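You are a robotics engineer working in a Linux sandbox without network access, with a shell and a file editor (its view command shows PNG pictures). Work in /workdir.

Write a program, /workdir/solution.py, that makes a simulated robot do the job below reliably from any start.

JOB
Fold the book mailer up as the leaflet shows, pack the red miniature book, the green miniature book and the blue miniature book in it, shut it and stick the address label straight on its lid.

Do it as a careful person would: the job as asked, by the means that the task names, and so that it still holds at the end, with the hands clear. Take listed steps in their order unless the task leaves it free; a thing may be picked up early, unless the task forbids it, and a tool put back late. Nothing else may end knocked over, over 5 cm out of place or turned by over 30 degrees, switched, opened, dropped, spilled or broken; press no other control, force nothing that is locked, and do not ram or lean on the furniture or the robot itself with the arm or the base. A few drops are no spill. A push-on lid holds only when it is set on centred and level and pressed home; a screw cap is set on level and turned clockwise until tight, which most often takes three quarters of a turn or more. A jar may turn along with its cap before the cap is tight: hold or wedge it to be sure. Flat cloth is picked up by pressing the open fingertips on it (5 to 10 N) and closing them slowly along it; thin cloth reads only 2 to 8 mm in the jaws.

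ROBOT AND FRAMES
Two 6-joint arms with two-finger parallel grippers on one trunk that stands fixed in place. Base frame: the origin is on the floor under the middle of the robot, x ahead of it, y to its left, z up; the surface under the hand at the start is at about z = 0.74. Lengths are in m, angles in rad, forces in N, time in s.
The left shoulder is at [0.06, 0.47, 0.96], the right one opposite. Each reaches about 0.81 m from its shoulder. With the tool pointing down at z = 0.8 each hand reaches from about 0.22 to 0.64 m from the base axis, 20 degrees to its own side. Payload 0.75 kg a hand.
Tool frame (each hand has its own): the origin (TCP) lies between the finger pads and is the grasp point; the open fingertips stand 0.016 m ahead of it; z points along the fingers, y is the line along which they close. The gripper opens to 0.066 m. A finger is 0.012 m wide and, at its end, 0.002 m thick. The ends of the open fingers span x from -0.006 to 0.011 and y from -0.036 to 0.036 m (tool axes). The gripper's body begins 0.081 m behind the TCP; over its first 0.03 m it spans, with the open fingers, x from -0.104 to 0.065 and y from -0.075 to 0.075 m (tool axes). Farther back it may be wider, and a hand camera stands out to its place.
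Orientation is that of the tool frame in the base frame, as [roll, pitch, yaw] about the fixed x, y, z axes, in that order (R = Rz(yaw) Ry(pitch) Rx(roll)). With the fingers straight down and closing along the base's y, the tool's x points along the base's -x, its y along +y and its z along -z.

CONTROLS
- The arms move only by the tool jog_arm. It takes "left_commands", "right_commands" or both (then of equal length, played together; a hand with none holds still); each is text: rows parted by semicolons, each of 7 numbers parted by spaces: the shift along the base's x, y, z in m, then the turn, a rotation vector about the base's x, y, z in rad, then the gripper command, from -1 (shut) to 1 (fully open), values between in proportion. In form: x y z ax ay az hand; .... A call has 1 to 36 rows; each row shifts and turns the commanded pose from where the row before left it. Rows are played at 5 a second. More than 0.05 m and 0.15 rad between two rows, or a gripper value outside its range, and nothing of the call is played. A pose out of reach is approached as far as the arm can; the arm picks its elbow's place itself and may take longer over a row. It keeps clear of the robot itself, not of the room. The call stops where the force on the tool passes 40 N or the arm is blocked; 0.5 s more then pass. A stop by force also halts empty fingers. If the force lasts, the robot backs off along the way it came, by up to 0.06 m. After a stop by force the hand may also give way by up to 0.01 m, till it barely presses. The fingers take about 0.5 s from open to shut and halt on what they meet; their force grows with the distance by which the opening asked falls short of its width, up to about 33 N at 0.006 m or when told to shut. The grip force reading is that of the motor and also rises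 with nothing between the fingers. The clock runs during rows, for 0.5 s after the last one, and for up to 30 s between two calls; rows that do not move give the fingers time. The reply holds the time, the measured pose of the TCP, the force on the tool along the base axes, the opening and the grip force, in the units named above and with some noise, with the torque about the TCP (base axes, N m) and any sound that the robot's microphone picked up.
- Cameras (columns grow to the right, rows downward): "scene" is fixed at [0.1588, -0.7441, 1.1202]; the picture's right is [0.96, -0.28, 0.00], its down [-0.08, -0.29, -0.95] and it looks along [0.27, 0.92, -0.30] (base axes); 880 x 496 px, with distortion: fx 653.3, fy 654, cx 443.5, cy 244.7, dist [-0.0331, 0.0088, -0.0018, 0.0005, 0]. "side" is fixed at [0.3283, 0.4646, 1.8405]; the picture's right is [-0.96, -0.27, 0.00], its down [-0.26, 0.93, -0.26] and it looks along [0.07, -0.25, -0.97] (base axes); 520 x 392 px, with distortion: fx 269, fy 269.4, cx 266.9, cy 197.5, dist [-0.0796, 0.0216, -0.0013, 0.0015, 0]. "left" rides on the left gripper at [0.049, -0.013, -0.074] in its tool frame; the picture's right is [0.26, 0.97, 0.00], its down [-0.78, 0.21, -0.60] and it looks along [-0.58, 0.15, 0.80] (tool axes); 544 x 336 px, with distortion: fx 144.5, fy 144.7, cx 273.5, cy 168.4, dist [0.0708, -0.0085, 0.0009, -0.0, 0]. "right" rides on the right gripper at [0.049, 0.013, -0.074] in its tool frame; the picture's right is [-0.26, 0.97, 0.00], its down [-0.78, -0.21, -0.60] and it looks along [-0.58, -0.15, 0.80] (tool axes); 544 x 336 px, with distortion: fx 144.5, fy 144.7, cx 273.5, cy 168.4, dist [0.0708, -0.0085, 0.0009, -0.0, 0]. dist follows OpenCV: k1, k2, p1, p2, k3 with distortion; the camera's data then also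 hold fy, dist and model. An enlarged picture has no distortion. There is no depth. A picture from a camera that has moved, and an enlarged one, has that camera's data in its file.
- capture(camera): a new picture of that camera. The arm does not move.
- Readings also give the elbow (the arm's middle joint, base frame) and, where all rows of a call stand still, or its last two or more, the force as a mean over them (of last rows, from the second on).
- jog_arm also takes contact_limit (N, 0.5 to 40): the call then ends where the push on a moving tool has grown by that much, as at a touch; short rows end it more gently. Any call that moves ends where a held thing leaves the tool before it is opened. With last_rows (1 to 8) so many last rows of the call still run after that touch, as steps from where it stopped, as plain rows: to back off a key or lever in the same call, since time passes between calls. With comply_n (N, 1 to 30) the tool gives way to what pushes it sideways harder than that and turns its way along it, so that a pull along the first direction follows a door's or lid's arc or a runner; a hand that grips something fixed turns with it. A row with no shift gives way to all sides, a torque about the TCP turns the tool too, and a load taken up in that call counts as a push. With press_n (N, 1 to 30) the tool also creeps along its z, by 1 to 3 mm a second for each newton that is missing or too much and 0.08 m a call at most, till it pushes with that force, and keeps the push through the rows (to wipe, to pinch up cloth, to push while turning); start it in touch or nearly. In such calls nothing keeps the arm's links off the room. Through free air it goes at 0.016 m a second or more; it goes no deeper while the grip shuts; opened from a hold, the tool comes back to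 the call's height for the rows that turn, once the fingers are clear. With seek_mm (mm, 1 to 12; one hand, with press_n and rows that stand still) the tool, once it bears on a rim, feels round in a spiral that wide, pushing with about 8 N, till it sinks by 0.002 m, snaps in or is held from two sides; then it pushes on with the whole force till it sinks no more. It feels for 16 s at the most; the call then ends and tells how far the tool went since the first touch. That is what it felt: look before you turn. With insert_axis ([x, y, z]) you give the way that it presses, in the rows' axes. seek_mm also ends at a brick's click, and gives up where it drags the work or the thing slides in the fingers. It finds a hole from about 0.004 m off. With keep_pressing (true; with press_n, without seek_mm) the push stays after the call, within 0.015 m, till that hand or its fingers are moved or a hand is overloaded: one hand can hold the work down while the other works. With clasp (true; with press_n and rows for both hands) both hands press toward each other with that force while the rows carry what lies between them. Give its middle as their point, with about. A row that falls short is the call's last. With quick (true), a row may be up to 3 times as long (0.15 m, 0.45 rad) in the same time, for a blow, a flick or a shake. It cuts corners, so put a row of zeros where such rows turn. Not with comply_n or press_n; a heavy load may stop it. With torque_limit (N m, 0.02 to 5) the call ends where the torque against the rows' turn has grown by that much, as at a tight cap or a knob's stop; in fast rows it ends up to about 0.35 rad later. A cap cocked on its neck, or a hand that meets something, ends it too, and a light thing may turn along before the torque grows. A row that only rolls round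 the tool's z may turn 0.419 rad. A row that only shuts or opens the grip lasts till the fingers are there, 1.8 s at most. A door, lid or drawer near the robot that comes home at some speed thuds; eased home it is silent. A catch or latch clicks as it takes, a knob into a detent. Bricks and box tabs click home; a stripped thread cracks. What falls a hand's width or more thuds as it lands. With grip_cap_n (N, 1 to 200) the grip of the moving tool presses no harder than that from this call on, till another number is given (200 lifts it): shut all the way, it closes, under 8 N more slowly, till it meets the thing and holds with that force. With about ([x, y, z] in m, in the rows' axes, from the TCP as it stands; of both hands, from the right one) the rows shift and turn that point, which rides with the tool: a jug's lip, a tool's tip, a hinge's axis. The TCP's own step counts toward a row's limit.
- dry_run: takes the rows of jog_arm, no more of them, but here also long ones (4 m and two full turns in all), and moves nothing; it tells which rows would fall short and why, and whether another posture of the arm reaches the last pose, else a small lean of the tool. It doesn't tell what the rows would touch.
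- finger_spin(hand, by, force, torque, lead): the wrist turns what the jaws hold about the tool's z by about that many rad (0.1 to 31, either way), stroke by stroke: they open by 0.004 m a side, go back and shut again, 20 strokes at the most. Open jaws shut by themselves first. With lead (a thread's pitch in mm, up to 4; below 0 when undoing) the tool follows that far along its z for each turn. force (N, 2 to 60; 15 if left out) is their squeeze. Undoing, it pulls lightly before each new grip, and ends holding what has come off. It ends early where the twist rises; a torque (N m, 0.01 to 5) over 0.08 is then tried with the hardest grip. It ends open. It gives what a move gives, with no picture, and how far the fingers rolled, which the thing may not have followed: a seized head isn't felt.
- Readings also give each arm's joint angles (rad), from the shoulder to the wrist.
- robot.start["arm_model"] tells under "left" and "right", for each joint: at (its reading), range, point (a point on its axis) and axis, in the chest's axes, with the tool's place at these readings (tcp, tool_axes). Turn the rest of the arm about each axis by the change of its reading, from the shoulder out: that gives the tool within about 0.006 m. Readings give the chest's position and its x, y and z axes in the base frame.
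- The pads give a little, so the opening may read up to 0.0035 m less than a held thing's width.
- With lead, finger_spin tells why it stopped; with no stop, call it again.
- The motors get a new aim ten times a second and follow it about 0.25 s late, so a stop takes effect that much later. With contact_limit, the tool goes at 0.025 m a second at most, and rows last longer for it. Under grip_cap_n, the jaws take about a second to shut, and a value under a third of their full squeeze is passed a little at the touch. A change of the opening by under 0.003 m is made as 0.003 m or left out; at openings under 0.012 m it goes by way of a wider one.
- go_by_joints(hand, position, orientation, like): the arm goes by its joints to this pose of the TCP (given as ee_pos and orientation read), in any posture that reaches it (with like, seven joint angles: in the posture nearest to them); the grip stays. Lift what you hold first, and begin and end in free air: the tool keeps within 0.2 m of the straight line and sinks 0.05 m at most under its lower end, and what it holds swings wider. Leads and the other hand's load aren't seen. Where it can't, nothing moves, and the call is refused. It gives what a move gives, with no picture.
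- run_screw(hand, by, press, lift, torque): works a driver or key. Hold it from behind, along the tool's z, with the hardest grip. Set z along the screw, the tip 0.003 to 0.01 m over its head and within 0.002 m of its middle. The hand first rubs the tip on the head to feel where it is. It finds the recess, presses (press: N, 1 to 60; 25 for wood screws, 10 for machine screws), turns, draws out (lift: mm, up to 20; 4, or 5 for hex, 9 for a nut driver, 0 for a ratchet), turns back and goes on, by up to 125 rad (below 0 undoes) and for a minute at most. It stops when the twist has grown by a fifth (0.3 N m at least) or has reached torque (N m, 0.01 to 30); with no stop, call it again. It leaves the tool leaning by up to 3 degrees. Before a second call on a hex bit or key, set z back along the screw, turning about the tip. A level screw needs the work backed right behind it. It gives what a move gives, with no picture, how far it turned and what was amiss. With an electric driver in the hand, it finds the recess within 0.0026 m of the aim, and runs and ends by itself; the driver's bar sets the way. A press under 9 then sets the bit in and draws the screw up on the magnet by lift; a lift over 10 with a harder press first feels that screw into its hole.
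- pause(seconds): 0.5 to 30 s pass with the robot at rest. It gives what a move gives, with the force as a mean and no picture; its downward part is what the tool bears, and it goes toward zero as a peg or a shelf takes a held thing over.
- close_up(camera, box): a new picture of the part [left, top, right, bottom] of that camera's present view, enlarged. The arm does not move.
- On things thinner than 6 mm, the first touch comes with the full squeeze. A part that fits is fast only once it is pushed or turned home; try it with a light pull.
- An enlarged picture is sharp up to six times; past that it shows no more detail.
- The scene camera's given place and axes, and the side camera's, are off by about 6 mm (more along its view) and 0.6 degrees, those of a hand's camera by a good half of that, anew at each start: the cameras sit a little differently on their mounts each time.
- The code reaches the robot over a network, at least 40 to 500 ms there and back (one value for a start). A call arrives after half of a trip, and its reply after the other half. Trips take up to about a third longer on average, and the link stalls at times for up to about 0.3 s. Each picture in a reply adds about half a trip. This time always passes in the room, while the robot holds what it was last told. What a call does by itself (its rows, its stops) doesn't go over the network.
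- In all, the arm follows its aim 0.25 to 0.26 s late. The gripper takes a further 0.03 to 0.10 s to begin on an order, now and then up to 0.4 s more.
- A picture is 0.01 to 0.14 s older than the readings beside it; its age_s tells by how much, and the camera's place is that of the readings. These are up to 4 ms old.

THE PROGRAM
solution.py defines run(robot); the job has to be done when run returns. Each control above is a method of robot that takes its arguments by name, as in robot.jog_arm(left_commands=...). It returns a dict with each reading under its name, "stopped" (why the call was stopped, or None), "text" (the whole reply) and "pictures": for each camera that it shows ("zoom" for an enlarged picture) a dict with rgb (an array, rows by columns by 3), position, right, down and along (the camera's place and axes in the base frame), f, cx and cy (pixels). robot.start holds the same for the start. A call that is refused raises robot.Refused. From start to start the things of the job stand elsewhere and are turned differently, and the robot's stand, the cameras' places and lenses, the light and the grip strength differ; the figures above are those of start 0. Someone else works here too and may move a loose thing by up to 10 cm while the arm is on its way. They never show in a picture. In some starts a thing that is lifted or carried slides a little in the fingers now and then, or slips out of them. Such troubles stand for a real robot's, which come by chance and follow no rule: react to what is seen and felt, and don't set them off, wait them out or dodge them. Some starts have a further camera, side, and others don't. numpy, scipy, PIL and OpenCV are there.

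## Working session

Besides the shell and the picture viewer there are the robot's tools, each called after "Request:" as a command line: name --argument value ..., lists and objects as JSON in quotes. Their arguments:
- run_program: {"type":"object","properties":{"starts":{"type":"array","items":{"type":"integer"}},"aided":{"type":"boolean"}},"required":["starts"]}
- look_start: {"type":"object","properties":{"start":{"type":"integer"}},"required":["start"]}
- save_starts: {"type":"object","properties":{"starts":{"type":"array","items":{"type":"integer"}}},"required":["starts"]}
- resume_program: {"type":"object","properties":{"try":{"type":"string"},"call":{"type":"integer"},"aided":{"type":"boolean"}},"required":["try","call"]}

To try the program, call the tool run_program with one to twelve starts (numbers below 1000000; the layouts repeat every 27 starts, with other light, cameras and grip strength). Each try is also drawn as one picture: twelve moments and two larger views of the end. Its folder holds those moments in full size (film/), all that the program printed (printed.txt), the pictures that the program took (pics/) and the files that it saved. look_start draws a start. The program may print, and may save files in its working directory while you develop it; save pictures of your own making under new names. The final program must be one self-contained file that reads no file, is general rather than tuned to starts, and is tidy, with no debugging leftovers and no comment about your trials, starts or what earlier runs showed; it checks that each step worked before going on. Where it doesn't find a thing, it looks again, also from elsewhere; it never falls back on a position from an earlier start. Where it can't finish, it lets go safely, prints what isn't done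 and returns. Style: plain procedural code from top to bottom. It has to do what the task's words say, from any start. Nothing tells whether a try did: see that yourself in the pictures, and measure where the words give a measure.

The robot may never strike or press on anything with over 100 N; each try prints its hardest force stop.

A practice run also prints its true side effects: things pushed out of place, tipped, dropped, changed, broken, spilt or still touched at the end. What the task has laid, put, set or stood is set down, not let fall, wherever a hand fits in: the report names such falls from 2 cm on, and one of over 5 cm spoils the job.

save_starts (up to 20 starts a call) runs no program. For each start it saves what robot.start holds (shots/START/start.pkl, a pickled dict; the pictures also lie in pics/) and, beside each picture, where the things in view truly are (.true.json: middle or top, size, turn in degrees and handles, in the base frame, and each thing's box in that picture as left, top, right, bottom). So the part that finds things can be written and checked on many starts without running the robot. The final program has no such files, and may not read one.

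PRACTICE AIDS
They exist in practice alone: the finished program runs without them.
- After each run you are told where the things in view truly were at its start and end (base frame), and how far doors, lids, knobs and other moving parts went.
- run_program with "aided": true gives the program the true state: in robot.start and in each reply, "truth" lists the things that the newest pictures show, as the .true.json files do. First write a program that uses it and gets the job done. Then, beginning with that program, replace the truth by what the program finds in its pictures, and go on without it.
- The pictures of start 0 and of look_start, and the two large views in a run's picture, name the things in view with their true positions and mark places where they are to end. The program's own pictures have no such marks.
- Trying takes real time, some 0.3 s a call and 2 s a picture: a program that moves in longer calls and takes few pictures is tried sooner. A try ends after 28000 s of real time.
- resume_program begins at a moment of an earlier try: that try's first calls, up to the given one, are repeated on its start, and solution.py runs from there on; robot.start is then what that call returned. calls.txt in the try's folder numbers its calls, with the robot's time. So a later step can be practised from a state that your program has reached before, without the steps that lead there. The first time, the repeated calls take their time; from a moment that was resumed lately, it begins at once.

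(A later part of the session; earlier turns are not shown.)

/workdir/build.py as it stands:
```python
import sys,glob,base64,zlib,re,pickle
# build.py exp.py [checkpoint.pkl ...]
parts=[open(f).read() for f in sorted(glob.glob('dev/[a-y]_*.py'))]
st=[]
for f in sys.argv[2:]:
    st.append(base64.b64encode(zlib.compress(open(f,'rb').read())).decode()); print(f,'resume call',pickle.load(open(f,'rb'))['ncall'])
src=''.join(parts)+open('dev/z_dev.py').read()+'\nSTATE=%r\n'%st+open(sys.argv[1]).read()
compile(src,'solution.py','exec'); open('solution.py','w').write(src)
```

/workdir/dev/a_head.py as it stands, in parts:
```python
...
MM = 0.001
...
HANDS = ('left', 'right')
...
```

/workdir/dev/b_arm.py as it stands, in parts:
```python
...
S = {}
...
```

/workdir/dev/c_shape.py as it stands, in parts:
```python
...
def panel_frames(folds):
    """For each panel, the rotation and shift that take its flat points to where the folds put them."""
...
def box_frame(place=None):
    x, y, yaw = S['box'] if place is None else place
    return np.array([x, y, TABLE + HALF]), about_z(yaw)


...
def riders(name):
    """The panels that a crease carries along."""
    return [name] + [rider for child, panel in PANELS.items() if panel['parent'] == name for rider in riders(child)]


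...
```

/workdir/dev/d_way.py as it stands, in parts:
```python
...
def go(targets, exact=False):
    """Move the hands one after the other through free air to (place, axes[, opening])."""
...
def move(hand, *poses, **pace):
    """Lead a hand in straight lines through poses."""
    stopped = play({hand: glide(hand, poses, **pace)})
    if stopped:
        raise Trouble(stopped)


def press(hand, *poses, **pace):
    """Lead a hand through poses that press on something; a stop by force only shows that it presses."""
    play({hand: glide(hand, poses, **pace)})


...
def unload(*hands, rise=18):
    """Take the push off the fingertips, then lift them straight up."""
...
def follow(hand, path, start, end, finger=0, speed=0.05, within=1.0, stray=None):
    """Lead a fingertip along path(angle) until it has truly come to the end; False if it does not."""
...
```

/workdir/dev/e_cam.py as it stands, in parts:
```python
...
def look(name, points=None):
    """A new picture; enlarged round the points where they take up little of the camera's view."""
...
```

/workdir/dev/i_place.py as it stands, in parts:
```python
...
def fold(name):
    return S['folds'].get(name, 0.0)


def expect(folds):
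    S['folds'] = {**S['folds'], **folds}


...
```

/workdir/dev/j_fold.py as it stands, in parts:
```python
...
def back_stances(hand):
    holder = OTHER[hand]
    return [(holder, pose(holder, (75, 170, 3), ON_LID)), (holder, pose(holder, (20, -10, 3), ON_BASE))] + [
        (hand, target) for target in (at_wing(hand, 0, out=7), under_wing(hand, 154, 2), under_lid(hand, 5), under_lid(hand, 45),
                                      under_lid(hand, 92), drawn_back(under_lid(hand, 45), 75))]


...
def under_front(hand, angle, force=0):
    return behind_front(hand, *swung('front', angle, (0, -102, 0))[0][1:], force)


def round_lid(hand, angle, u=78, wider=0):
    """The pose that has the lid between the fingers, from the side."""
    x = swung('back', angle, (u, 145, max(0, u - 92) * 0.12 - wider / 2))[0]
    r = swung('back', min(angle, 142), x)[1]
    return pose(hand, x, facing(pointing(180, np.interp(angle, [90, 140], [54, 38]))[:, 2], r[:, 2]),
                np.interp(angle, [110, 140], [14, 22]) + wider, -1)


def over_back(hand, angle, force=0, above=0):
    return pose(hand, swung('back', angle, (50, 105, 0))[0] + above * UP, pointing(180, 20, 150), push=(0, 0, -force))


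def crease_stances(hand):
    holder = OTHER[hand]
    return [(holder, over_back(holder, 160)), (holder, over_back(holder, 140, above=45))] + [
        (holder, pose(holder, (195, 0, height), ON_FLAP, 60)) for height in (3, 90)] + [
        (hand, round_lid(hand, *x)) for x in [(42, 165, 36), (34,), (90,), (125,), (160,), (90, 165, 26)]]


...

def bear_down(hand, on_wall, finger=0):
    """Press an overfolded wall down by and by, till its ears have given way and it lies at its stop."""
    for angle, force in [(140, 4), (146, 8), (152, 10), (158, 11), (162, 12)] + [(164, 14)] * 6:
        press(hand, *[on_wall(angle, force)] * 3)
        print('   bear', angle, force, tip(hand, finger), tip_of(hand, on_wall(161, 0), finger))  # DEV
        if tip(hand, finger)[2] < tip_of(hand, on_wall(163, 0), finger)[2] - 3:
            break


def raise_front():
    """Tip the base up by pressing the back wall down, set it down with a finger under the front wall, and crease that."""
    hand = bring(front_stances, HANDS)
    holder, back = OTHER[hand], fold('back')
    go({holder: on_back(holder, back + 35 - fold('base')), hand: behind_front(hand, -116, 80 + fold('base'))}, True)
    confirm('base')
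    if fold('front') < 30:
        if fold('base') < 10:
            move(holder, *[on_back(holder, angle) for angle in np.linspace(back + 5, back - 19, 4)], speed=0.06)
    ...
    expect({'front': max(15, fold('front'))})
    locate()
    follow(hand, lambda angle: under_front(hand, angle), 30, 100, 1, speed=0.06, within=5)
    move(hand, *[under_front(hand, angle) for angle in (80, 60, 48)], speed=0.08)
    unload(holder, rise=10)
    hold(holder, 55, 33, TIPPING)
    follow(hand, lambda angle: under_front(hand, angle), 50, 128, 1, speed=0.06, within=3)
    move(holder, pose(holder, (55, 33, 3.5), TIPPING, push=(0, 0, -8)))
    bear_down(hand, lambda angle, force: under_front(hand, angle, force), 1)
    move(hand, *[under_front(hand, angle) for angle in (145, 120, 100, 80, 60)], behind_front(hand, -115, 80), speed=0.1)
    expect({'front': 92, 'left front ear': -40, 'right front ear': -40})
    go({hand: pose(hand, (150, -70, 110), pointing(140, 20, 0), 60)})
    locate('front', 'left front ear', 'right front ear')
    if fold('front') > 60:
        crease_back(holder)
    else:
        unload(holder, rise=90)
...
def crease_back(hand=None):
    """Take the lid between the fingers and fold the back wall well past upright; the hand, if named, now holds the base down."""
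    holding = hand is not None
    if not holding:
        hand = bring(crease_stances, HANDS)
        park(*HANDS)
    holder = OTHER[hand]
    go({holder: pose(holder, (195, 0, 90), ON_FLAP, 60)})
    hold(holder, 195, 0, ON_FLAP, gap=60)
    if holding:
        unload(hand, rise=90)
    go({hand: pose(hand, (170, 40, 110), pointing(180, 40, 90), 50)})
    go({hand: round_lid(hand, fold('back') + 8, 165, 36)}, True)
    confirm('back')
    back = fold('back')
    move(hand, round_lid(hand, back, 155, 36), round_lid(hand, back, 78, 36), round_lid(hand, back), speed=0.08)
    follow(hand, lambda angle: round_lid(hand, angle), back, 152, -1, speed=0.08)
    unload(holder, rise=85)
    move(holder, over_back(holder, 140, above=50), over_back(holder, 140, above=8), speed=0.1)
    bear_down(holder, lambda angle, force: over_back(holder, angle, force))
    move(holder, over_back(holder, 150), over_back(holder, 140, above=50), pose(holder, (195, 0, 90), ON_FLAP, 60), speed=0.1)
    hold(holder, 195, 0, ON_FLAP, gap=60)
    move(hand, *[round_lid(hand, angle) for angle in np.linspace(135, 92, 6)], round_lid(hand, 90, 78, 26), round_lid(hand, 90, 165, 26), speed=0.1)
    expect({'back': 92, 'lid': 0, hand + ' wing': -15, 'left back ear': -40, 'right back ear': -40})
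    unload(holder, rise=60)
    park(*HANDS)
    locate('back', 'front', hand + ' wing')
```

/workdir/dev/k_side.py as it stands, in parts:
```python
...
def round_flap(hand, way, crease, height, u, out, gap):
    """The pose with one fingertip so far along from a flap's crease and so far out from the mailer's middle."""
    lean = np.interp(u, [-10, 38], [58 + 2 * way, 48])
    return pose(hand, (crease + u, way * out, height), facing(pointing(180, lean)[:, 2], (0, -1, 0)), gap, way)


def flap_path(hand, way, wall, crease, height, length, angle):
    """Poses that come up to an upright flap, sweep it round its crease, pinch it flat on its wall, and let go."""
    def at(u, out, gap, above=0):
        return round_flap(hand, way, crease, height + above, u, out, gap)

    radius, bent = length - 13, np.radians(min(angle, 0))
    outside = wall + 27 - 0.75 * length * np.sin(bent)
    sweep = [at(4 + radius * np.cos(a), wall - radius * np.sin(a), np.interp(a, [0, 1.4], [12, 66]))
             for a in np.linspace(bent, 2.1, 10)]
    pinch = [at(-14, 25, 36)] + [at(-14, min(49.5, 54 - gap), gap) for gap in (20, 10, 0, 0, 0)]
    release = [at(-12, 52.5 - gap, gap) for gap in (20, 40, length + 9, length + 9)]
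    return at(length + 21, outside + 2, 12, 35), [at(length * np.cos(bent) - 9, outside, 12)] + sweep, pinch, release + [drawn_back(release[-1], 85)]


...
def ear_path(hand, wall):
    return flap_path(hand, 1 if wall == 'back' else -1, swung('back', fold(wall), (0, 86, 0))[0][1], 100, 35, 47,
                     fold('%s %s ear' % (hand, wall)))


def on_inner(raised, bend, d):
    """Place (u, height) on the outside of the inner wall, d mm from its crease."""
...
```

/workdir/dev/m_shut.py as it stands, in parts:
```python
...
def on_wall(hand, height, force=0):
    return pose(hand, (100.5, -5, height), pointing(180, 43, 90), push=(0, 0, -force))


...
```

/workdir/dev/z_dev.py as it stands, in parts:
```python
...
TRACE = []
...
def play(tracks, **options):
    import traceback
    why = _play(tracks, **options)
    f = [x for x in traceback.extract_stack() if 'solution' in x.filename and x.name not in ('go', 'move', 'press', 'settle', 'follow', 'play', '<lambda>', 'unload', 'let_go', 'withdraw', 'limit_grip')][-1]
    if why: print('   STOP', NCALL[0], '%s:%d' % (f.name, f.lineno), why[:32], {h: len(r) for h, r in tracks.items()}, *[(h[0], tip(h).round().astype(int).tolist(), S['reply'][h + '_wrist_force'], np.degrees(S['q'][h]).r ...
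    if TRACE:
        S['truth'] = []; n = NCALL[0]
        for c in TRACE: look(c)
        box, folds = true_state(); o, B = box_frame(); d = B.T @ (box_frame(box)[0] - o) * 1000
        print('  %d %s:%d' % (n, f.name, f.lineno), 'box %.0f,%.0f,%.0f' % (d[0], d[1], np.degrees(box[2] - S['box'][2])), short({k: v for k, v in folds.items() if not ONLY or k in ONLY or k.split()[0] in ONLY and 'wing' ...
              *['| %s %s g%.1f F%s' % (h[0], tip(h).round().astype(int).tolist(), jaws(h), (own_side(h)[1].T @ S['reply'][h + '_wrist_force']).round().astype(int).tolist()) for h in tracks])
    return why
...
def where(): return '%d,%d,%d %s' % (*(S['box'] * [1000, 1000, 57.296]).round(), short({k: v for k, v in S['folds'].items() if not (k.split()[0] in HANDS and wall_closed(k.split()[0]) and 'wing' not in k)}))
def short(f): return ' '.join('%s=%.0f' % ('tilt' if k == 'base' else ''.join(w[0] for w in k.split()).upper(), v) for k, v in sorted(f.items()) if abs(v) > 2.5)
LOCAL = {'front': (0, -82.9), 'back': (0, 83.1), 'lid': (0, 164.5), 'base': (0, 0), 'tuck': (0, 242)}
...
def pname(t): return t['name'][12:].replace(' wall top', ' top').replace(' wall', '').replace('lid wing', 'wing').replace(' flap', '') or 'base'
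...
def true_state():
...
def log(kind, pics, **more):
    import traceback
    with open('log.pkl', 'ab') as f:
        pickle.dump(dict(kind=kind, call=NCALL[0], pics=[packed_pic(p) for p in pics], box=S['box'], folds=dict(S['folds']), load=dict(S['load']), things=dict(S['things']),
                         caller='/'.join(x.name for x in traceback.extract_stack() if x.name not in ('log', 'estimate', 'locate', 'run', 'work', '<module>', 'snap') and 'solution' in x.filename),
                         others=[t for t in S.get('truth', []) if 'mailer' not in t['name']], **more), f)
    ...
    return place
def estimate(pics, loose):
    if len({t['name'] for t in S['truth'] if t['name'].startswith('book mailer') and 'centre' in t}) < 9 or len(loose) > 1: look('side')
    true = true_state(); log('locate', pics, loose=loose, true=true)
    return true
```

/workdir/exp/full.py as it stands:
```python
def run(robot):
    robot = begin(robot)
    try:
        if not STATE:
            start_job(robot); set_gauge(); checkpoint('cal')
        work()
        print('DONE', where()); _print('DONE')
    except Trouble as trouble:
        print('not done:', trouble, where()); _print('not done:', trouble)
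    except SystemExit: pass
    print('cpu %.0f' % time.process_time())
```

```bash
cd /workdir && python3 - <<'E'
p='dev/j_fold.py'; s=open(p).read()
a=s.index('def bear_down('); b=s.index('def raise_front')
s=s[:a]+'''def bear_down(hand, on_wall):
    """Press an overfolded wall down by and by, so that its ears give way and it comes to its stop."""
    for angle, force in [(140, 4), (146, 8), (152, 10), (158, 11), (162, 12), (164, 14), (164, 14), (164, 14)]:
        press(hand, *[on_wall(hand, angle, force=force)] * 3)


'''+s[b:]
s=s.replace("bear_down(hand, lambda angle, force: under_front(hand, angle, force), 1)","bear_down(hand, under_front)")
a=s.index('def over_back('); b=s.index('def crease_stances')
s=s[:a]+s[b:]
s=s.replace('''[(holder, over_back(holder, 160)), (holder, over_back(holder, 140, above=45))] + [
        (holder, pose''','''[(holder, pose''')
a=s.index('    follow(hand, lambda angle: round_lid(hand, angle), back, 152'); b=s.index("    unload(holder, rise=60)")
s=s[:a]+'''    follow(hand, lambda angle: round_lid(hand, angle), back, 130, -1, speed=0.08, within=4)
    bear_down(hand, round_lid)
    move(hand, *[round_lid(hand, angle) for angle in np.linspace(145, 78, 8)], round_lid(hand, 76, 78, 26), round_lid(hand, 76, 165, 26), speed=0.1)
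    expect({'back': 80, 'lid': -5, hand + ' wing': -20, 'left back ear': -40, 'right back ear': -40})
'''+s[b:]
s=s.replace("(90, 165, 26)]]","(76, 165, 26)]]")
s=s.replace("def round_lid(hand, angle, u=78, wider=0):","def round_lid(hand, angle, u=78, wider=0, force=0):")
s=s.replace("(u, 145, max(0, u - 92)","(u, np.interp(angle, [120, 150], [145, 135]), max(0, u - 92)")
s=s.replace("[14, 22]) + wider, -1)","[14, 22]) + wider, -1, (0, 0, -force))")
open(p,'w').write(s)
p='dev/k_side.py'; s=open(p).read()
s=s.replace("lean = np.interp(u, [-10, 38], [58 + 2 * way, 48])","lean = np.interp(u, [-10, 38], [58 + 2 * way, 48]) - max(0, 35 - height) / 5")
s=s.replace('''def flap_path(hand, way, wall, crease, height, length, angle):
    """Poses that come up to an upright flap, sweep it round its crease, pinch it flat on its wall, and let go."""''','''def flap_path(hand, way, wall, crease, height, length, angle, dip=0):
    """Poses that come up to an upright flap, sweep it round its crease, pinch it flat on its wall, and let go.

    A sweep that dips so many mm at first spares a wall that is not held."""''')
s=s.replace("np.interp(a, [0, 1.4], [12, 66]))","np.interp(a, [0, 1.4], [12, 66]), np.interp(a, [0.8, 1.7], [-dip, 0]))")
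s=s.replace("[at(length * np.cos(bent) - 9, outside, 12)]","[at(length * np.cos(bent) - 9, outside, 12, -dip)]")
s=s.replace("fold('%s %s ear' % (hand, wall)))\n\n\ndef on_inner","fold('%s %s ear' % (hand, wall)), 22 * (wall == 'back'))\n\n\ndef on_inner")
open(p,'w').write(s)
p='dev/z_dev.py'; s=open(p).read()
s=s.replace("""    true = true_state(); log('locate', pics, loose=loose, true=true)""","""    for name in [r for l in loose if l != 'base' for r in (riders(l) if 'outer' in l else [l])]: seek(name)
    true = true_state(); log('locate', pics, loose=loose, true=true, seen=seen_names())""")
s=s.replace("def estimate(pics, loose):","""def seen_names(): return {pname(t) for t in S.get('truth', []) if t['name'].startswith('book mailer') and 'centre' in t}
def seek(name):
    o, B = box_frame(); R, t = panel_frames(S['folds'])[name]; x = o + B @ (R @ np.r_[LOCAL[name], 0] * MM + t)
    for cam in ['side', name.split()[0] if name.split()[0] in HANDS else 'scene']:
        if name not in seen_names(): look(cam, x + 0.02 * np.r_[np.eye(3), -np.eye(3)])
def estimate(pics, loose):""")
s=s.replace("""        for c in TRACE: look(c)
""","""        for c in TRACE: look(c) if c in S['lens'] else seek(c)
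""")
s=s.replace("""def short(f): return ' '.join('%s=%.0f' % ('tilt' if k == 'base' else ''.join(w[0] for w in k.split()).upper(), v) for k, v in sorted(f.items()) if abs(v) > 2.5)""",
"""def short(f): return ' '.join('%s%s%.0f' % ('tilt' if k == 'base' else ''.join(w[0] for w in k.split()).upper(), '=' if k == 'base' or k in seen_names() else '~', v) for k, v in sorted(f.items()) if abs(v) > 2.5)""")
open(p,'w').write(s)
E
python3 build.py exp/full.py; timeout 500 python3 mock.py 0 -c 2>&1 | cut -c1-170 | grep -v "bear\|plan" | head -14; sed -n 1,200p mock.py | grep -n "def \|-c" | head -30
```

```text
>> raise the back wall [3, 7s] 327,38,-117 
>> raise the front wall [28, 70s] 330,40,-90 B~35 LW~9
>> fold the left back ear in [78, 179s] 400,50,-90 B~80 F~92 LBE~-40 LFE~-40 LW~-20 L~-5 RBE~-40 RFE~-40
>> fold the left front ear in [86, 203s] 400,50,-90 B~84 F~90 LBE~100 LFE~-40 LW~-20 L~-5 RBE~-40 RFE~-40
>> raise the left wall [91, 217s] 400,50,-90 B~84 F~90 LBE~100 LFE~100 LW~-20 L~-5 RBE~-40 RFE~-40
>> roll the left wall in [98, 238s] 400,50,-90 B~84 F~90 LBE~100 LFE~100 LO~50 LT~26 LW~-20 L~-5 RBE~-40 RFE~-40
   squeezed 4.0
>> fold the right back ear in [117, 280s] 400,50,-90 B~90 F~90 LW~-20 RBE~-40 RFE~-40
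>> fold the right front ear in [128, 311s] 390,150,-90 B~90 F~90 LW~-20 RBE~100 RFE~-40
>> raise the right wall [133, 325s] 390,150,-90 B~90 F~90 LW~-20 RBE~100 RFE~100
>> roll the right wall in [140, 346s] 390,150,-90 B~90 F~90 LW~-20 RBE~100 RFE~100 RO~50 RT~26
   squeezed 4.0
>> pack the red book [161, 392s] 360,110,-90 B~90 F~90 LW~-20
   grip red 52.0
4:N=int(sys.argv[1]); V='-v' in sys.argv; C='-c' in sys.argv
5:def layout(n):
14:def line():
17:def fplay(tracks,**o):
19:    def low(k,v): w[k]=min(w.get(k,(9,'')),v)
34:def fjump(h,q): S['aim'][h]=q; S['q'][h]=q.copy(); S['command'][h]=S['read'][h]=chain(h,q)[:2]
35:def fsurvey():
38:def frect(pics,colour,size,z,middle,reach):
```

Request:
run_program --starts '[0,1,3,7,9]' --aided true

```text
start 0: the program ran to its end; ended at 505 s after 326 calls; force stops 0; side effects: none; picture: runs/085_start0/film.png
truly, at the start (base frame, m): book mailer middle [0.327, 0.038, 0.741], turned -117.0 degrees; miniature book middle [0.472, 0.386, 0.76], turned 3.0 degrees; book mailer inside top [0.33, 0.036, 0.743], turned -117.0 degrees; miniature book middle [0.462, 0.494, 0.76], turned 6.0 degrees; miniature book middle [0.452, 0.601, 0.76], turned 9.0 degrees; address label middle [0.397, -0.266, 0.815], turned -104.0 degrees; book mailer front wall middle [0.253, 0.075, 0.741], turned to 0.0 degrees (shut 90.0, open 0.0); book mailer right front ear middle [0.199, -0.035, 0.741], turned to -0.0 degrees (shut 90.0, open 0.0); book mailer right outer wall middle [0.266, -0.083, 0.741], turned to -0.0 degrees (shut 90.0, open 0.0); book mailer back wall middle [0.401, 0.001, 0.741], turned to -0.0 degrees (shut 90.0, open 0.0); book mailer right wall top middle [0.25, -0.114, 0.741], turned to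 -0.0 degrees (shut 90.0, open 0.0); book board middle [0.462, 0.494, 0.746], turned 6.0 degrees; book mailer right back ear middle [0.344, -0.108, 0.741], turned to 0.0 degrees (shut 90.0, open 0.0); book mailer left front ear middle [0.309, 0.184, 0.741], turned to -0.0 degrees (shut 90.0, open 0.0); book mailer left outer wall middle [0.387, 0.159, 0.741], turned to -0.0 degrees (shut 90.0, open 0.0); book mailer right inner wall middle [0.235, -0.144, 0.741], turned to -0.0 degrees (shut 90.0, open 0.0)
truly, at the end (base frame, m): book mailer middle [0.395, 0.051, 0.741], turned -89.0 degrees; miniature book middle [0.472, 0.386, 0.76], turned 3.0 degrees; book mailer inside top [0.399, 0.051, 0.743], turned -89.0 degrees; miniature book middle [0.462, 0.494, 0.76], turned 6.0 degrees; miniature book middle [0.452, 0.601, 0.76], turned 9.0 degrees; address label middle [0.397, -0.266, 0.815], turned -104.0 degrees; book mailer left inner wall middle [0.392, 0.236, 0.799], turned to 0.1 degrees (shut 90.0, open 0.0); book mailer right lid wing middle [0.455, -0.063, 0.854], turned to -1.2 degrees (shut 90.0, open 0.0); book mailer left lid wing middle [0.458, 0.166, 0.854], turned to -15.9 degrees (shut 90.0, open 0.0); book mailer left wall top middle [0.392, 0.211, 0.776], turned to 12.6 degrees (shut 90.0, open 0.0); book mailer right front ear middle [0.33, -0.067, 0.772], turned to -39.5 degrees (shut 90.0, open 0.0); book mailer right inner wall middle [0.397, -0.153, 0.743], turned to 0.4 degrees (shut 90.0, open 0.0); book mailer left outer wall middle [0.393, 0.182, 0.758], turned to 30.4 degrees (shut 90.0, open 0.0); book mailer right wall top middle [0.397, -0.119, 0.742], turned to -0.4 degrees (shut 90.0, open 0.0); book mailer left front ear middle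 [0.364, 0.15, 0.772], turned to 90.5 degrees (shut 90.0, open 0.0); book mailer left back ear middle [0.425, 0.147, 0.773], turned to 100.6 degrees (shut 90.0, open 0.0)
truly, parts that move: book mailer front wall turns from 90 (shut) to 0 (open) degrees: 0 at the start, 0 to 160.6 on the way, 90 at the end; book mailer right front ear turns from 90 (shut) to 0 (open) degrees: -0 at the start, -76.2 to -0 on the way, -39.5 at the end; book mailer right outer wall turns from 90 (shut) to 0 (open) degrees: -0 at the start, -0 to 2.4 on the way, 0.7 at the end; book mailer back wall turns from 90 (shut) to 0 (open) degrees: -0 at the start, -0 to 92.2 on the way, 86.2 at the end; book mailer right wall top turns from 90 (shut) to 0 (open) degrees: -0 at the start, -0.5 to 0.1 on the way, -0.4 at the end; book mailer right back ear turns from 90 (shut) to 0 (open) degrees: 0 at the start, -60.2 to 0.1 on the way, -28.2 at the end; book mailer left front ear turns from 90 (shut) to 0 (open) degrees: -0 at the start, -76.2 to 172 on the way, 90.5 at the end; book mailer left outer wall turns from 90 (shut) to 0 (open) degrees: -0 at the start, -0 to 90.7 on the way, 30.4 at the end
not done: could not roll the left wall in

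start 1: the program ran to its end; ended at 1234 s after 690 calls; force stops 1, the hardest at 40 N; side effects: none; picture: runs/085_start1/film.png
truly, at the start (base frame, m): book mailer middle [0.299, 0.062, 0.741], turned -113.0 degrees; miniature book middle [0.384, 0.587, 0.76], turned -166.0 degrees; book mailer inside top [0.302, 0.06, 0.743], turned -113.0 degrees; miniature book middle [0.415, 0.484, 0.76], turned -163.0 degrees; miniature book middle [0.446, 0.38, 0.76], turned -160.0 degrees; address label middle [0.336, -0.321, 0.815], turned -54.0 degrees; book mailer right outer wall middle [0.246, -0.062, 0.741], turned to -0.0 degrees (shut 90.0, open 0.0); book mailer back wall middle [0.375, 0.03, 0.741], turned to -0.0 degrees (shut 90.0, open 0.0); book mailer front wall middle [0.222, 0.094, 0.741], turned to 0.0 degrees (shut 90.0, open 0.0); book mailer right back ear middle [0.326, -0.083, 0.741], turned to 0.0 degrees (shut 90.0, open 0.0); book mailer right front ear middle [0.176, -0.019, 0.741], turned to -0.0 degrees (shut 90.0, open 0.0); book mailer right wall top middle [0.233, -0.095, 0.741], turned to -0.0 degrees (shut 90.0, open 0.0); book mailer right inner wall middle [0.22, -0.126, 0.741], turned to -0.0 degrees (shut 90.0, open 0.0); book mailer lid middle [0.45, -0.002, 0.741], turned to -0.0 degrees (shut 90.0, open 0.0); book mailer right lid wing middle [0.405, -0.108, 0.741], turned to 0.0 degrees (shut 90.0, open 0.0); book mailer left outer wall middle [0.351, 0.186, 0.741], turned to -0.0 degrees (shut 90.0, open 0.0)
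truly, at the end (base frame, m): book mailer middle [0.412, 0.112, 0.741], turned -91.0 degrees; miniature book middle [0.42, 0.178, 0.751], turned 89.0 degrees; miniature book middle [0.412, 0.122, 0.751], turned 88.0 degrees; address label middle [0.336, -0.321, 0.815], turned -54.0 degrees; book mailer right wall top middle [0.41, 0.011, 0.804], turned to 94.0 degrees (shut 90.0, open 0.0); book mailer left wall top middle [0.414, 0.212, 0.804], turned to 93.5 degrees (shut 90.0, open 0.0); book mailer right lid wing middle [0.409, 0.019, 0.79], turned to 89.1 degrees (shut 90.0, open 0.0); book mailer left lid wing middle [0.413, 0.204, 0.79], turned to 88.9 degrees (shut 90.0, open 0.0); book mailer right outer wall middle [0.41, 0.008, 0.773], turned to 89.6 degrees (shut 90.0, open 0.0); book mailer left outer wall middle [0.414, 0.215, 0.773], turned to 89.6 degrees (shut 90.0, open 0.0); book mailer right inner wall middle [0.41, 0.015, 0.773], turned to 85.4 degrees (shut 90.0, open 0.0); book mailer left front ear middle [0.385, 0.212, 0.771], turned to 89.5 degrees (shut 90.0, open 0.0); book mailer left inner wall middle [0.414, 0.208, 0.773], turned to 85.9 degrees (shut 90.0, open 0.0); book mailer lid middle [0.414, 0.112, 0.813], turned to 80.6 degrees (shut 90.0, open 0.0); book board middle [0.415, 0.484, 0.746], turned -163.0 degrees; book mailer tuck flap middle [0.364, 0.113, 0.793], turned to 97.6 degrees (shut 90.0, open 0.0)
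truly, parts that move: book mailer right outer wall turns from 90 (shut) to 0 (open) degrees: -0 at the start, -0 to 90.5 on the way, 89.6 at the end; book mailer back wall turns from 90 (shut) to 0 (open) degrees: -0 at the start, -0 to 91.1 on the way, 89.6 at the end; book mailer front wall turns from 90 (shut) to 0 (open) degrees: 0 at the start, 0 to 160 on the way, 90.3 at the end; book mailer right back ear turns from 90 (shut) to 0 (open) degrees: 0 at the start, -42.7 to 172 on the way, 89.9 at the end; book mailer right front ear turns from 90 (shut) to 0 (open) degrees: -0 at the start, -74 to 172 on the way, 89.9 at the end; book mailer right wall top turns from 90 (shut) to 0 (open) degrees: -0 at the start, -0.4 to 98.8 on the way, 94 at the end; book mailer right inner wall turns from 90 (shut) to 0 (open) degrees: -0 at the start, -0 to 110.9 on the way, 85.4 at the end; book mailer lid turns from 90 (shut) to 0 (open) degrees: -0 at the start, -11.1 to 81 on the way, 80.6 at the end
not done: could not shut the lid

start 3: the program ran to its end; ended at 714 s after 442 calls; force stops 5, the hardest at 43 N; side effects: none; picture: runs/085_start3/film.png
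truly, at the start (base frame, m): book mailer middle [0.316, 0.017, 0.741], turned -103.0 degrees; miniature book middle [0.381, 0.541, 0.76], turned -170.0 degrees; book mailer inside top [0.32, 0.016, 0.743], turned -103.0 degrees; miniature book middle [0.406, 0.436, 0.76], turned -167.0 degrees; miniature book middle [0.43, 0.331, 0.76], turned -164.0 degrees; address label middle [0.35, -0.328, 0.815], turned -105.0 degrees; book board middle [0.406, 0.436, 0.746], turned -167.0 degrees; book mailer front wall middle [0.236, 0.035, 0.741], turned to 0.0 degrees (shut 90.0, open 0.0); book mailer right outer wall middle [0.287, -0.114, 0.741], turned to -0.0 degrees (shut 90.0, open 0.0); book mailer back wall middle [0.398, -0.001, 0.741], turned to -0.0 degrees (shut 90.0, open 0.0); book mailer right front ear middle [0.21, -0.084, 0.741], turned to -0.0 degrees (shut 90.0, open 0.0); book mailer right back ear middle [0.369, -0.12, 0.741], turned to 0.0 degrees (shut 90.0, open 0.0); book mailer right wall top middle [0.279, -0.148, 0.741], turned to -0.0 degrees (shut 90.0, open 0.0); book mailer left front ear middle [0.264, 0.155, 0.741], turned to -0.0 degrees (shut 90.0, open 0.0); book mailer left outer wall middle [0.346, 0.149, 0.741], turned to -0.0 degrees (shut 90.0, open 0.0); book mailer right inner wall middle [0.272, -0.182, 0.741], turned to -0.0 degrees (shut 90.0, open 0.0)
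truly, at the end (base frame, m): book mailer middle [0.425, 0.084, 0.741], turned -88.0 degrees; miniature book middle [0.381, 0.541, 0.76], turned -170.0 degrees; book mailer inside top [0.429, 0.084, 0.743], turned -88.0 degrees; miniature book middle [0.406, 0.436, 0.76], turned -167.0 degrees; miniature book middle [0.43, 0.331, 0.76], turned -164.0 degrees; address label middle [0.35, -0.328, 0.815], turned -105.0 degrees; book mailer left lid wing middle [0.47, 0.201, 0.854], turned to 6.4 degrees (shut 90.0, open 0.0); book mailer right inner wall middle [0.43, -0.044, 0.825], turned to 1.5 degrees (shut 90.0, open 0.0); book mailer right lid wing middle [0.487, -0.028, 0.854], turned to -15.9 degrees (shut 90.0, open 0.0); book mailer right wall top middle [0.43, -0.057, 0.794], turned to 61.7 degrees (shut 90.0, open 0.0); book mailer left wall top middle [0.421, 0.184, 0.804], turned to 94.5 degrees (shut 90.0, open 0.0); book mailer left outer wall middle [0.421, 0.187, 0.773], turned to 89.6 degrees (shut 90.0, open 0.0); book mailer left front ear middle [0.392, 0.183, 0.772], turned to 89.5 degrees (shut 90.0, open 0.0); book mailer left inner wall middle [0.421, 0.18, 0.773], turned to 84.8 degrees (shut 90.0, open 0.0); book mailer right outer wall middle [0.43, -0.039, 0.766], turned to 51.1 degrees (shut 90.0, open 0.0); book mailer left back ear middle [0.45, 0.185, 0.772], turned to 89.5 degrees (shut 90.0, open 0.0)
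truly, parts that move: book mailer front wall turns from 90 (shut) to 0 (open) degrees: 0 at the start, 0 to 160.7 on the way, 89.9 at the end; book mailer right outer wall turns from 90 (shut) to 0 (open) degrees: -0 at the start, -0 to 91 on the way, 51.1 at the end; book mailer back wall turns from 90 (shut) to 0 (open) degrees: -0 at the start, -0 to 92.4 on the way, 89.9 at the end; book mailer right front ear turns from 90 (shut) to 0 (open) degrees: -0 at the start, -76.4 to 172 on the way, 100.9 at the end; book mailer right back ear turns from 90 (shut) to 0 (open) degrees: 0 at the start, -61.3 to 172 on the way, 100.9 at the end; book mailer right wall top turns from 90 (shut) to 0 (open) degrees: -0 at the start, -0 to 108.6 on the way, 61.7 at the end; book mailer left front ear turns from 90 (shut) to 0 (open) degrees: -0 at the start, -76.4 to 172 on the way, 89.5 at the end; book mailer left outer wall turns from 90 (shut) to 0 (open) degrees: -0 at the start, -0 to 91 on the way, 89.6 at the end
not done: could not roll the right wall in

start 7: the program ran to its end; ended at 484 s after 324 calls; force stops 3, the hardest at 45 N; side effects: none; picture: runs/085_start7/film.png
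truly, at the start (base frame, m): book mailer middle [0.335, 0.048, 0.741], turned -74.0 degrees; miniature book middle [0.496, 0.317, 0.76], turned -25.0 degrees; book mailer inside top [0.339, 0.05, 0.743], turned -74.0 degrees; miniature book middle [0.536, 0.417, 0.76], turned -22.0 degrees; miniature book middle [0.576, 0.517, 0.76], turned -19.0 degrees; address label middle [0.381, -0.276, 0.815], turned -99.0 degrees; book board middle [0.536, 0.417, 0.746], turned -22.0 degrees; book mailer front wall middle [0.256, 0.025, 0.741], turned to 0.0 degrees (shut 90.0, open 0.0); book mailer right front ear middle [0.291, -0.092, 0.741], turned to -0.0 degrees (shut 90.0, open 0.0); book mailer right outer wall middle [0.373, -0.081, 0.741], turned to -0.0 degrees (shut 90.0, open 0.0); book mailer left lid wing middle [0.461, 0.205, 0.741], turned to 0.0 degrees (shut 90.0, open 0.0); book mailer right wall top middle [0.383, -0.115, 0.741], turned to -0.0 degrees (shut 90.0, open 0.0); book mailer left back ear middle [0.38, 0.189, 0.741], turned to 0.0 degrees (shut 90.0, open 0.0); book mailer back wall middle [0.415, 0.072, 0.741], turned to -0.0 degrees (shut 90.0, open 0.0); book mailer right back ear middle [0.448, -0.047, 0.741], turned to 0.0 degrees (shut 90.0, open 0.0); book mailer right inner wall middle [0.392, -0.147, 0.741], turned to -0.0 degrees (shut 90.0, open 0.0)
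truly, at the end (base frame, m): book mailer middle [0.348, 0.034, 0.741], turned -92.0 degrees; miniature book middle [0.496, 0.317, 0.76], turned -25.0 degrees; book mailer inside top [0.352, 0.033, 0.743], turned -92.0 degrees; miniature book middle [0.536, 0.417, 0.76], turned -22.0 degrees; miniature book middle [0.576, 0.517, 0.76], turned -19.0 degrees; address label middle [0.381, -0.276, 0.815], turned -99.0 degrees; book mailer left inner wall middle [0.353, 0.166, 0.825], turned to 1.5 degrees (shut 90.0, open 0.0); book mailer right lid wing middle [0.404, -0.083, 0.854], turned to 13.2 degrees (shut 90.0, open 0.0); book mailer left wall top middle [0.353, 0.177, 0.792], turned to 58.0 degrees (shut 90.0, open 0.0); book mailer left lid wing middle [0.423, 0.145, 0.853], turned to -15.4 degrees (shut 90.0, open 0.0); book mailer right front ear middle [0.279, -0.082, 0.772], turned to -38.9 degrees (shut 90.0, open 0.0); book mailer right inner wall middle [0.342, -0.17, 0.742], turned to 0.2 degrees (shut 90.0, open 0.0); book mailer left outer wall middle [0.352, 0.158, 0.765], turned to 49.0 degrees (shut 90.0, open 0.0); book mailer right wall top middle [0.343, -0.136, 0.742], turned to -0.3 degrees (shut 90.0, open 0.0); book mailer left front ear middle [0.322, 0.13, 0.771], turned to 100.8 degrees (shut 90.0, open 0.0); book mailer right back ear middle [0.406, -0.09, 0.771], turned to -15.8 degrees (shut 90.0, open 0.0)
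truly, parts that move: book mailer front wall turns from 90 (shut) to 0 (open) degrees: 0 at the start, 0 to 160.1 on the way, 90.2 at the end; book mailer right front ear turns from 90 (shut) to 0 (open) degrees: -0 at the start, -74.5 to -0 on the way, -38.9 at the end; book mailer right outer wall turns from 90 (shut) to 0 (open) degrees: -0 at the start, -0 to 2.6 on the way, 0.4 at the end; book mailer left lid wing turns from 90 (shut) to 0 (open) degrees: 0 at the start, -42.5 to 17.8 on the way, -15.4 at the end; book mailer right wall top turns from 90 (shut) to 0 (open) degrees: -0 at the start, -0.4 to 0.1 on the way, -0.3 at the end; book mailer left back ear turns from 90 (shut) to 0 (open) degrees: 0 at the start, -36.2 to 172 on the way, 100.9 at the end; book mailer back wall turns from 90 (shut) to 0 (open) degrees: -0 at the start, -0 to 150 on the way, 82.7 at the end; book mailer right back ear turns from 90 (shut) to 0 (open) degrees: 0 at the start, -36.2 to 0 on the way, -15.8 at the end
not done: could not roll the left wall in

start 9: the program ran to its end; ended at 503 s after 311 calls; force stops 3, the hardest at 48 N; side effects: none; picture: runs/085_start9/film.png
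truly, at the start (base frame, m): book mailer middle [0.35, 0.075, 0.741], turned -122.0 degrees; miniature book middle [0.506, 0.329, 0.76], turned -40.0 degrees; book mailer inside top [0.353, 0.073, 0.743], turned -122.0 degrees; miniature book middle [0.571, 0.415, 0.76], turned -37.0 degrees; miniature book middle [0.636, 0.501, 0.76], turned -34.0 degrees; address label middle [0.397, -0.253, 0.815], turned -104.0 degrees; book mailer right outer wall middle [0.278, -0.038, 0.741], turned to -0.0 degrees (shut 90.0, open 0.0); book mailer right wall top middle [0.259, -0.068, 0.741], turned to -0.0 degrees (shut 90.0, open 0.0); book mailer right front ear middle [0.215, 0.016, 0.741], turned to -0.0 degrees (shut 90.0, open 0.0); book mailer right back ear middle [0.353, -0.072, 0.741], turned to 0.0 degrees (shut 90.0, open 0.0); book mailer right inner wall middle [0.241, -0.097, 0.741], turned to -0.0 degrees (shut 90.0, open 0.0); book mailer front wall middle [0.28, 0.12, 0.741], turned to 0.0 degrees (shut 90.0, open 0.0); book mailer back wall middle [0.42, 0.031, 0.741], turned to -0.0 degrees (shut 90.0, open 0.0); book mailer right lid wing middle [0.427, -0.11, 0.741], turned to 0.0 degrees (shut 90.0, open 0.0); book mailer lid middle [0.489, -0.013, 0.741], turned to -0.0 degrees (shut 90.0, open 0.0); book mailer left inner wall middle [0.459, 0.247, 0.741], turned to -0.0 degrees (shut 90.0, open 0.0)
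truly, at the end (base frame, m): book mailer middle [0.353, 0.058, 0.741], turned -90.0 degrees; miniature book middle [0.506, 0.329, 0.76], turned -40.0 degrees; book mailer inside top [0.357, 0.058, 0.743], turned -90.0 degrees; miniature book middle [0.571, 0.416, 0.76], turned -37.0 degrees; miniature book middle [0.636, 0.502, 0.76], turned -34.0 degrees; address label middle [0.397, -0.253, 0.815], turned -104.0 degrees; book mailer left inner wall middle [0.354, 0.192, 0.824], turned to -3.5 degrees (shut 90.0, open 0.0); book mailer right lid wing middle [0.414, -0.057, 0.854], turned to -0.4 degrees (shut 90.0, open 0.0); book mailer left lid wing middle [0.422, 0.172, 0.853], turned to -15.5 degrees (shut 90.0, open 0.0); book mailer left wall top middle [0.354, 0.203, 0.792], turned to 64.1 degrees (shut 90.0, open 0.0); book mailer left outer wall middle [0.354, 0.183, 0.765], turned to 47.9 degrees (shut 90.0, open 0.0); book mailer right front ear middle [0.286, -0.058, 0.772], turned to -40.7 degrees (shut 90.0, open 0.0); book mailer right inner wall middle [0.351, -0.145, 0.742], turned to 0.3 degrees (shut 90.0, open 0.0); book mailer right wall top middle [0.352, -0.112, 0.742], turned to -0.3 degrees (shut 90.0, open 0.0); book mailer left front ear middle [0.324, 0.154, 0.772], turned to 101.1 degrees (shut 90.0, open 0.0); book mailer left back ear middle [0.386, 0.154, 0.774], turned to 101.0 degrees (shut 90.0, open 0.0)
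truly, parts that move: book mailer right outer wall turns from 90 (shut) to 0 (open) degrees: -0 at the start, -0 to 1.7 on the way, 0.2 at the end; book mailer right wall top turns from 90 (shut) to 0 (open) degrees: -0 at the start, -0.4 to 0.2 on the way, -0.3 at the end; book mailer right front ear turns from 90 (shut) to 0 (open) degrees: -0 at the start, -76.3 to -0 on the way, -40.7 at the end; book mailer right back ear turns from 90 (shut) to 0 (open) degrees: 0 at the start, -46.4 to 0.1 on the way, -19.7 at the end; book mailer right inner wall turns from 90 (shut) to 0 (open) degrees: -0 at the start, -0 to 0.4 on the way, 0.3 at the end; book mailer front wall turns from 90 (shut) to 0 (open) degrees: 0 at the start, 0 to 160.6 on the way, 90 at the end; book mailer back wall turns from 90 (shut) to 0 (open) degrees: -0 at the start, -0 to 90.4 on the way, 84.5 at the end; book mailer right lid wing turns from 90 (shut) to 0 (open) degrees: 0 at the start, -0.4 to 0.1 on the way, -0.4 at the end
not done: could not roll the left wall in
```

```bash
cd /workdir && for s in 0 1 3 7 9; do echo "== $s"; cut -c1-165 runs/085_start$s/out.txt | grep -v "TEXT\|plan\|raise the back\|^\[" | sed 's/the force on the tool.*//' | head -34; done
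```

```text
== 0
>> raise the front wall [85, 126s] 333,47,-92 B~33 LW~8
>> fold the left back ear in [169, 253s] 396,45,-85 B~79 F~81 LBE=-28 LFE=-38 LW=-16 L~3 RBE~-40 RFE=-40
>> fold the left front ear in [196, 297s] 400,51,-90 B=92 F=90 LBE~100 LFE~-38 LW=-16 RBE=-28 RFE=-40
>> raise the left wall [211, 321s] 403,51,-91 B=91 F=90 LBE~100 LFE~100 LW=-16 RBE=-28 RFE=-40
>> roll the left wall in [226, 344s] 406,46,-91 B=88 F=90 LBE~100 LFE~100 LO~50 LW=-16 RBE=-28 RFE=-40
   squeezed 2.9
>> roll the left wall in #2 [254, 387s] 405,50,-90 B~87 F~90 LBE=101 LFE=90 LO=33 LT=13 LW=-16 RBE~-28 RFE=-40
   squeezed 2.9
>> roll the left wall in #3 [290, 445s] 402,51,-90 B~87 F~90 LBE=101 LFE=91 LO=31 LT=13 LW=-16 RBE~-28 RFE=-40
   squeezed 2.6
not done: could not roll the left wall in 399,53,-89 B~86 F~90 LBE=101 LFE=90 LO=30 LT=13 LW=-16 RBE~-28 RFE=-40
cpu 25
== 1
>> raise the front wall [84, 143s] 319,56,-94 B~34 LW~10
>> fold the left back ear in [166, 288s] 400,59,-83 B~72 F~85 LBE=-19 LFE=-39 LW=-15 RBE~-40 RFE=-39
>> fold the left front ear in [194, 342s] 407,48,-85 B=90 F=90 LBE~100 LFE~-39 LW=-14 RBE=-17 RFE=-39
>> raise the left wall [209, 366s] 410,46,-86 B=88 F=90 LBE~100 LFE~100 LW=-14 RBE=-17 RFE=-39
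>> roll the left wall in [224, 392s] 412,41,-87 B=84 F=89 LBE~100 LFE~100 LO~50 LW=-14 RBE=-17 RFE=-39
   STOP 229 roll_flap:1632 stopped in row 8 (left hand): th {'left': 12} ('l', [74, -18, 75], [4.3, -3.5, 6.9], [43, 28, 98, 16, 44, -144])
trying to roll the left wall in: stopped in row 8 (left hand): 
>> roll the left wall in #2 [246, 429s] 411,42,-87 B~84 F~89 LBE~100 LFE=94 LI=-11 LO=47 LT=34 LW=-14 RBE=-17 RFE=-39
   squeezed 9.2
>> fold the right back ear in [280, 493s] 412,44,-86 B~89 F~90 LW=-14 RBE~-17 RFE=-39
>> fold the right front ear in [308, 549s] 389,152,-90 B=90 F=90 LW=-14 RBE~100 RFE~-39
>> raise the right wall [323, 578s] 391,154,-89 B=90 F=90 LW=-14 RBE~100 RFE~100
>> roll the right wall in [338, 604s] 391,156,-88 B=90 F=90 LW=-14 RBE~100 RFE~100 RO~50
   squeezed 9.7
>> pack the red book [373, 664s] 360,110,-90 B~90 F~91 LW=-14
   grip red 53.1
   packed red [51.5  6.4  3.2]
>> pack the green book [402, 712s] 360,108,-89 B=90 F=90 LW=-14
   grip green 53.1
   packed green [-54.8  10.   -5.9]
>> pack the blue book [431, 761s] 360,109,-89 B=90 F=90 LW=-14
   grip blue 53.1
   packed blue [-12.2   3.5  -3.2]
>> fold the left wing in [455, 806s] 360,109,-89 B=90 F=90 LW=-14
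   tight route right -0.05993318064536485 [67.6 17.1]
>> fold the right wing in [482, 861s] 359,110,-89 B~90 F~90 LW=94
>> shut the lid [508, 918s] 358,110,-90 B~90 F~90 LW=94 RW=101
>> shut the lid #2 [576, 1040s] 398,114,-87 B~91 F~89 LW=88 L~-5 RW=82 T~90
>> shut the lid #3 [633, 1142s] 398,114,-87 B~90 F~90 LW=89 L~80 RW=89 T~90
not done: could not shut the lid 412,112,-91 B~90 F~90 LW=89 L~80 RW=89 T~90
cpu 54
== 3
>> raise the front wall [73, 111s] 324,14,-103 B~34 LW~9
>> fold the left back ear in [156, 243s] 406,12,-96 B~82 F~81 LBE=-29 LFE=-40 LW=6 RBE=-29 RFE=-40 RW=-16
>> fold the left front ear in [178, 285s] 431,0,-80 B=92 F=91 LBE~100 LFE~-40 LW=6 RBE=-29 RFE=-40 RW=-16
>> raise the left wall [193, 311s] 435,-2,-81 B=91 F=90 LBE~100 LFE~100 LW=6 RBE=-29 RFE=-40 RW=-16
>> roll the left wall in [208, 335s] 438,-4,-82 B=88 F=90 LBE~100 LFE~100 LO~50 LW=6 RBE=-26 RFE=-40 RW=-16
   STOP 213 roll_flap:1632 stopped in row 9 (left hand): th {'left': 12} ('l', [84, -15, 67], [8.2, -7.6, 3.6], [45, 37, 83, 9, 55, -132])
trying to roll the left wall in: stopped in row 9 (left hand): 
>> roll the left wall in #2 [230, 368s] 439,-4,-82 B~88 F~89 LBE=101 LFE=101 LO=45 LT=55 LW=6 RBE~-26 RFE=-40 RW=-16
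   STOP 243 roll_flap:1632 stopped in row 9 (left hand): th {'left': 12} ('l', [79, -21, 68], [7.2, -7.3, 1.0], [45, 36, 83, 9, 54, -130])
trying to roll the left wall in: stopped in row 9 (left hand): 
>> roll the left wall in #3 [260, 415s] 443,-5,-82 B~86 F~91 LBE=101 LFE=101 LO=50 LT=56 LW=6 RBE~-26 RFE=-40 RW=-16
   squeezed 9.8
>> fold the right back ear in [296, 475s] 443,-4,-81 B~90 F~90 LW=6 RBE~-26 RFE=-40 RW=-16
>> fold the right front ear in [323, 524s] 439,89,-91 B=90 F=90 LW=6 RBE~100 RFE~-40 RW=-16
>> raise the right wall [338, 549s] 442,92,-89 B=90 F=90 LW=6 RBE~100 RFE~100 RW=-16
>> roll the right wall in [353, 572s] 443,95,-88 B=90 F=90 LW=6 RBE~100 RFE~100 RO~50 RW~-16
   STOP 364 squeeze_wall:1614 stopped in row 3 (right hand): t {'right': 5} ('r', [85, -8, 60], [10.9, 16.2, 3.8], [54, 54, 49, -2, 76, -124])
trying to roll the right wall in: stopped in row 3 (right hand): 
>> roll the right wall in #2 [382, 615s] 419,72,-90 B~90 F~90 LW=6 RBE~90 RFE=101 RO=45 RT=62 RW=-16
   STOP 392 roll_flap:1632 stopped in row 11 (right hand):  {'right': 12} ('r', [76, -15, 66], [9.6, 13.9, 4.5], [54, 51, 54, 2, 71, -124])
trying to roll the right wall in: stopped in row 11 (right hand): 
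>> roll the right wall in #3 [409, 659s] 425,76,-89 B~92 F~89 LW=6 L~-4 RBE~90 RFE~101 RO=48 RT=62 RW=-16
   STOP 424 squeeze_wall:1614 stopped in row 2 (right hand): t {'right': 4} ('r', [87, -11, 63], [-2.3, -2.2, 4.5], [54, 56, 46, -2, 78, -125])
trying to roll the right wall in: stopped in row 2 (right hand): 
not done: could not roll the right wall in 433,81,-88 B~90 F~89 LW=6 RBE~90 RFE~90 RO=51 RT=62 RW=-16
cpu 34
== 7
>> raise the front wall [97, 135s] 321,54,-83 B~34 RW~9
>> fold the left back ear in [185, 268s] 419,37,-89 B~88 F~86 LBE~-40 LFE=-39 LW=-16 L~3 RBE=-17 RFE=-39 RW=13
>> fold the left front ear in [211, 312s] 338,27,-105 B=89 F=90 LBE~100 LFE~-39 LW=-15 RBE=-16 RFE=-39 RW=13
>> raise the left wall [223, 332s] 339,26,-106 B=88 F=90 LBE~100 LFE~100 LW=-15 RBE=-16 RFE=-39 RW=13
>> roll the left wall in [238, 355s] 338,21,-107 B=83 F=90 LBE~100 LFE~100 LO~50 LW=-15 RBE=-16 RFE=-39 RW=13
   STOP 247 roll_flap:1632 stopped in row 7 (left hand): th {'left': 12} ('l', [93, -12, 67], [7.1, -4.5, 3.5], [46, 20, 113, 23, 34, -146])
trying to roll the left wall in: stopped in row 7 (left hand): 
>> roll the left wall in #2 [264, 391s] 344,39,-90 B~83 F~90 LBE~100 LFE=101 LO=45 LT=58 LW=-15 RBE=-16 RFE=-39 RW=13
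   STOP 277 roll_flap:1632 stopped in row 8 (left hand): th {'left': 12} ('l', [77, -24, 73], [2.2, -0.7, 5.1], [48, 20, 112, 23, 35, -145])
trying to roll the left wall in: stopped in row 8 (left hand): 
>> roll the left wall in #3 [294, 436s] 345,38,-91 B~83 F~90 LBE~100 LFE=101 LO=47 LT=58 LW=-15 RBE=-16 RFE=-39 RW=13
   STOP 307 roll_flap:1632 stopped in row 8 (left hand): th {'left': 12} ('l', [79, -22, 71], [5.3, -4.0, 3.8], [47, 21, 112, 23, 35, -146])
trying to roll the left wall in: stopped in row 8 (left hand): 
not done: could not roll the left wall in 348,36,-92 B~82 F~90 LBE~100 LFE=101 LO=49 LT=58 LW=-15 RBE=-16 RFE=-39 RW=13
cpu 26
== 9
>> raise the front wall [85, 131s] 353,74,-104 B~34 LW~9
>> fold the left back ear in [172, 270s] 415,64,-73 B~77 F~83 LBE=-21 LFE=-41 LW=-17 RBE~-40 RFE=-41
>> fold the left front ear in [197, 317s] 339,39,-105 B=90 F=90 LBE~100 LFE~-41 LW=-15 RBE=-21 RFE=-41
>> raise the left wall [212, 343s] 341,37,-106 B=89 F=90 LBE~100 LFE~100 LW=-15 RBE=-21 RFE=-41
>> roll the left wall in [227, 366s] 342,33,-107 B=85 F=90 LBE~100 LFE~100 LO~50 LW=-15 RBE=-20 RFE=-41
   STOP 236 roll_flap:1632 stopped in row 8 (left hand): th {'left': 12} ('l', [101, -8, 60], [3.7, -2.8, 4.0], [44, 19, 117, 19, 30, -151])
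trying to roll the left wall in: stopped in row 8 (left hand): 
>> roll the left wall in #2 [253, 405s] 345,57,-91 B~84 F~89 LBE~100 LFE=100 LI=-3 LO=41 LT=64 LW=-15 RBE=-20 RFE=-41
   STOP 266 roll_flap:1632 stopped in row 8 (left hand): th {'left': 12} ('l', [77, -23, 73], [5.2, -4.6, 4.6], [47, 18, 116, 20, 31, -149])
trying to roll the left wall in: stopped in row 8 (left hand): 
>> roll the left wall in #3 [283, 454s] 345,57,-91 B~84 F~89 LBE~100 LFE=101 LI=-3 LO=46 LT=64 LW=-15 RBE=-20 RFE=-41
   STOP 294 roll_flap:1632 stopped in row 7 (left hand): th {'left': 12} ('l', [77, -20, 73], [7.4, -5.1, 2.2], [47, 18, 116, 21, 30, -150])
trying to roll the left wall in: stopped in row 7 (left hand): 
not done: could not roll the left wall in 345,57,-90 B~84 F~90 LBE=101 LFE=101 LI=-4 LO=48 LT=64 LW=-16 RBE~-20 RFE=-41
cpu 25
```

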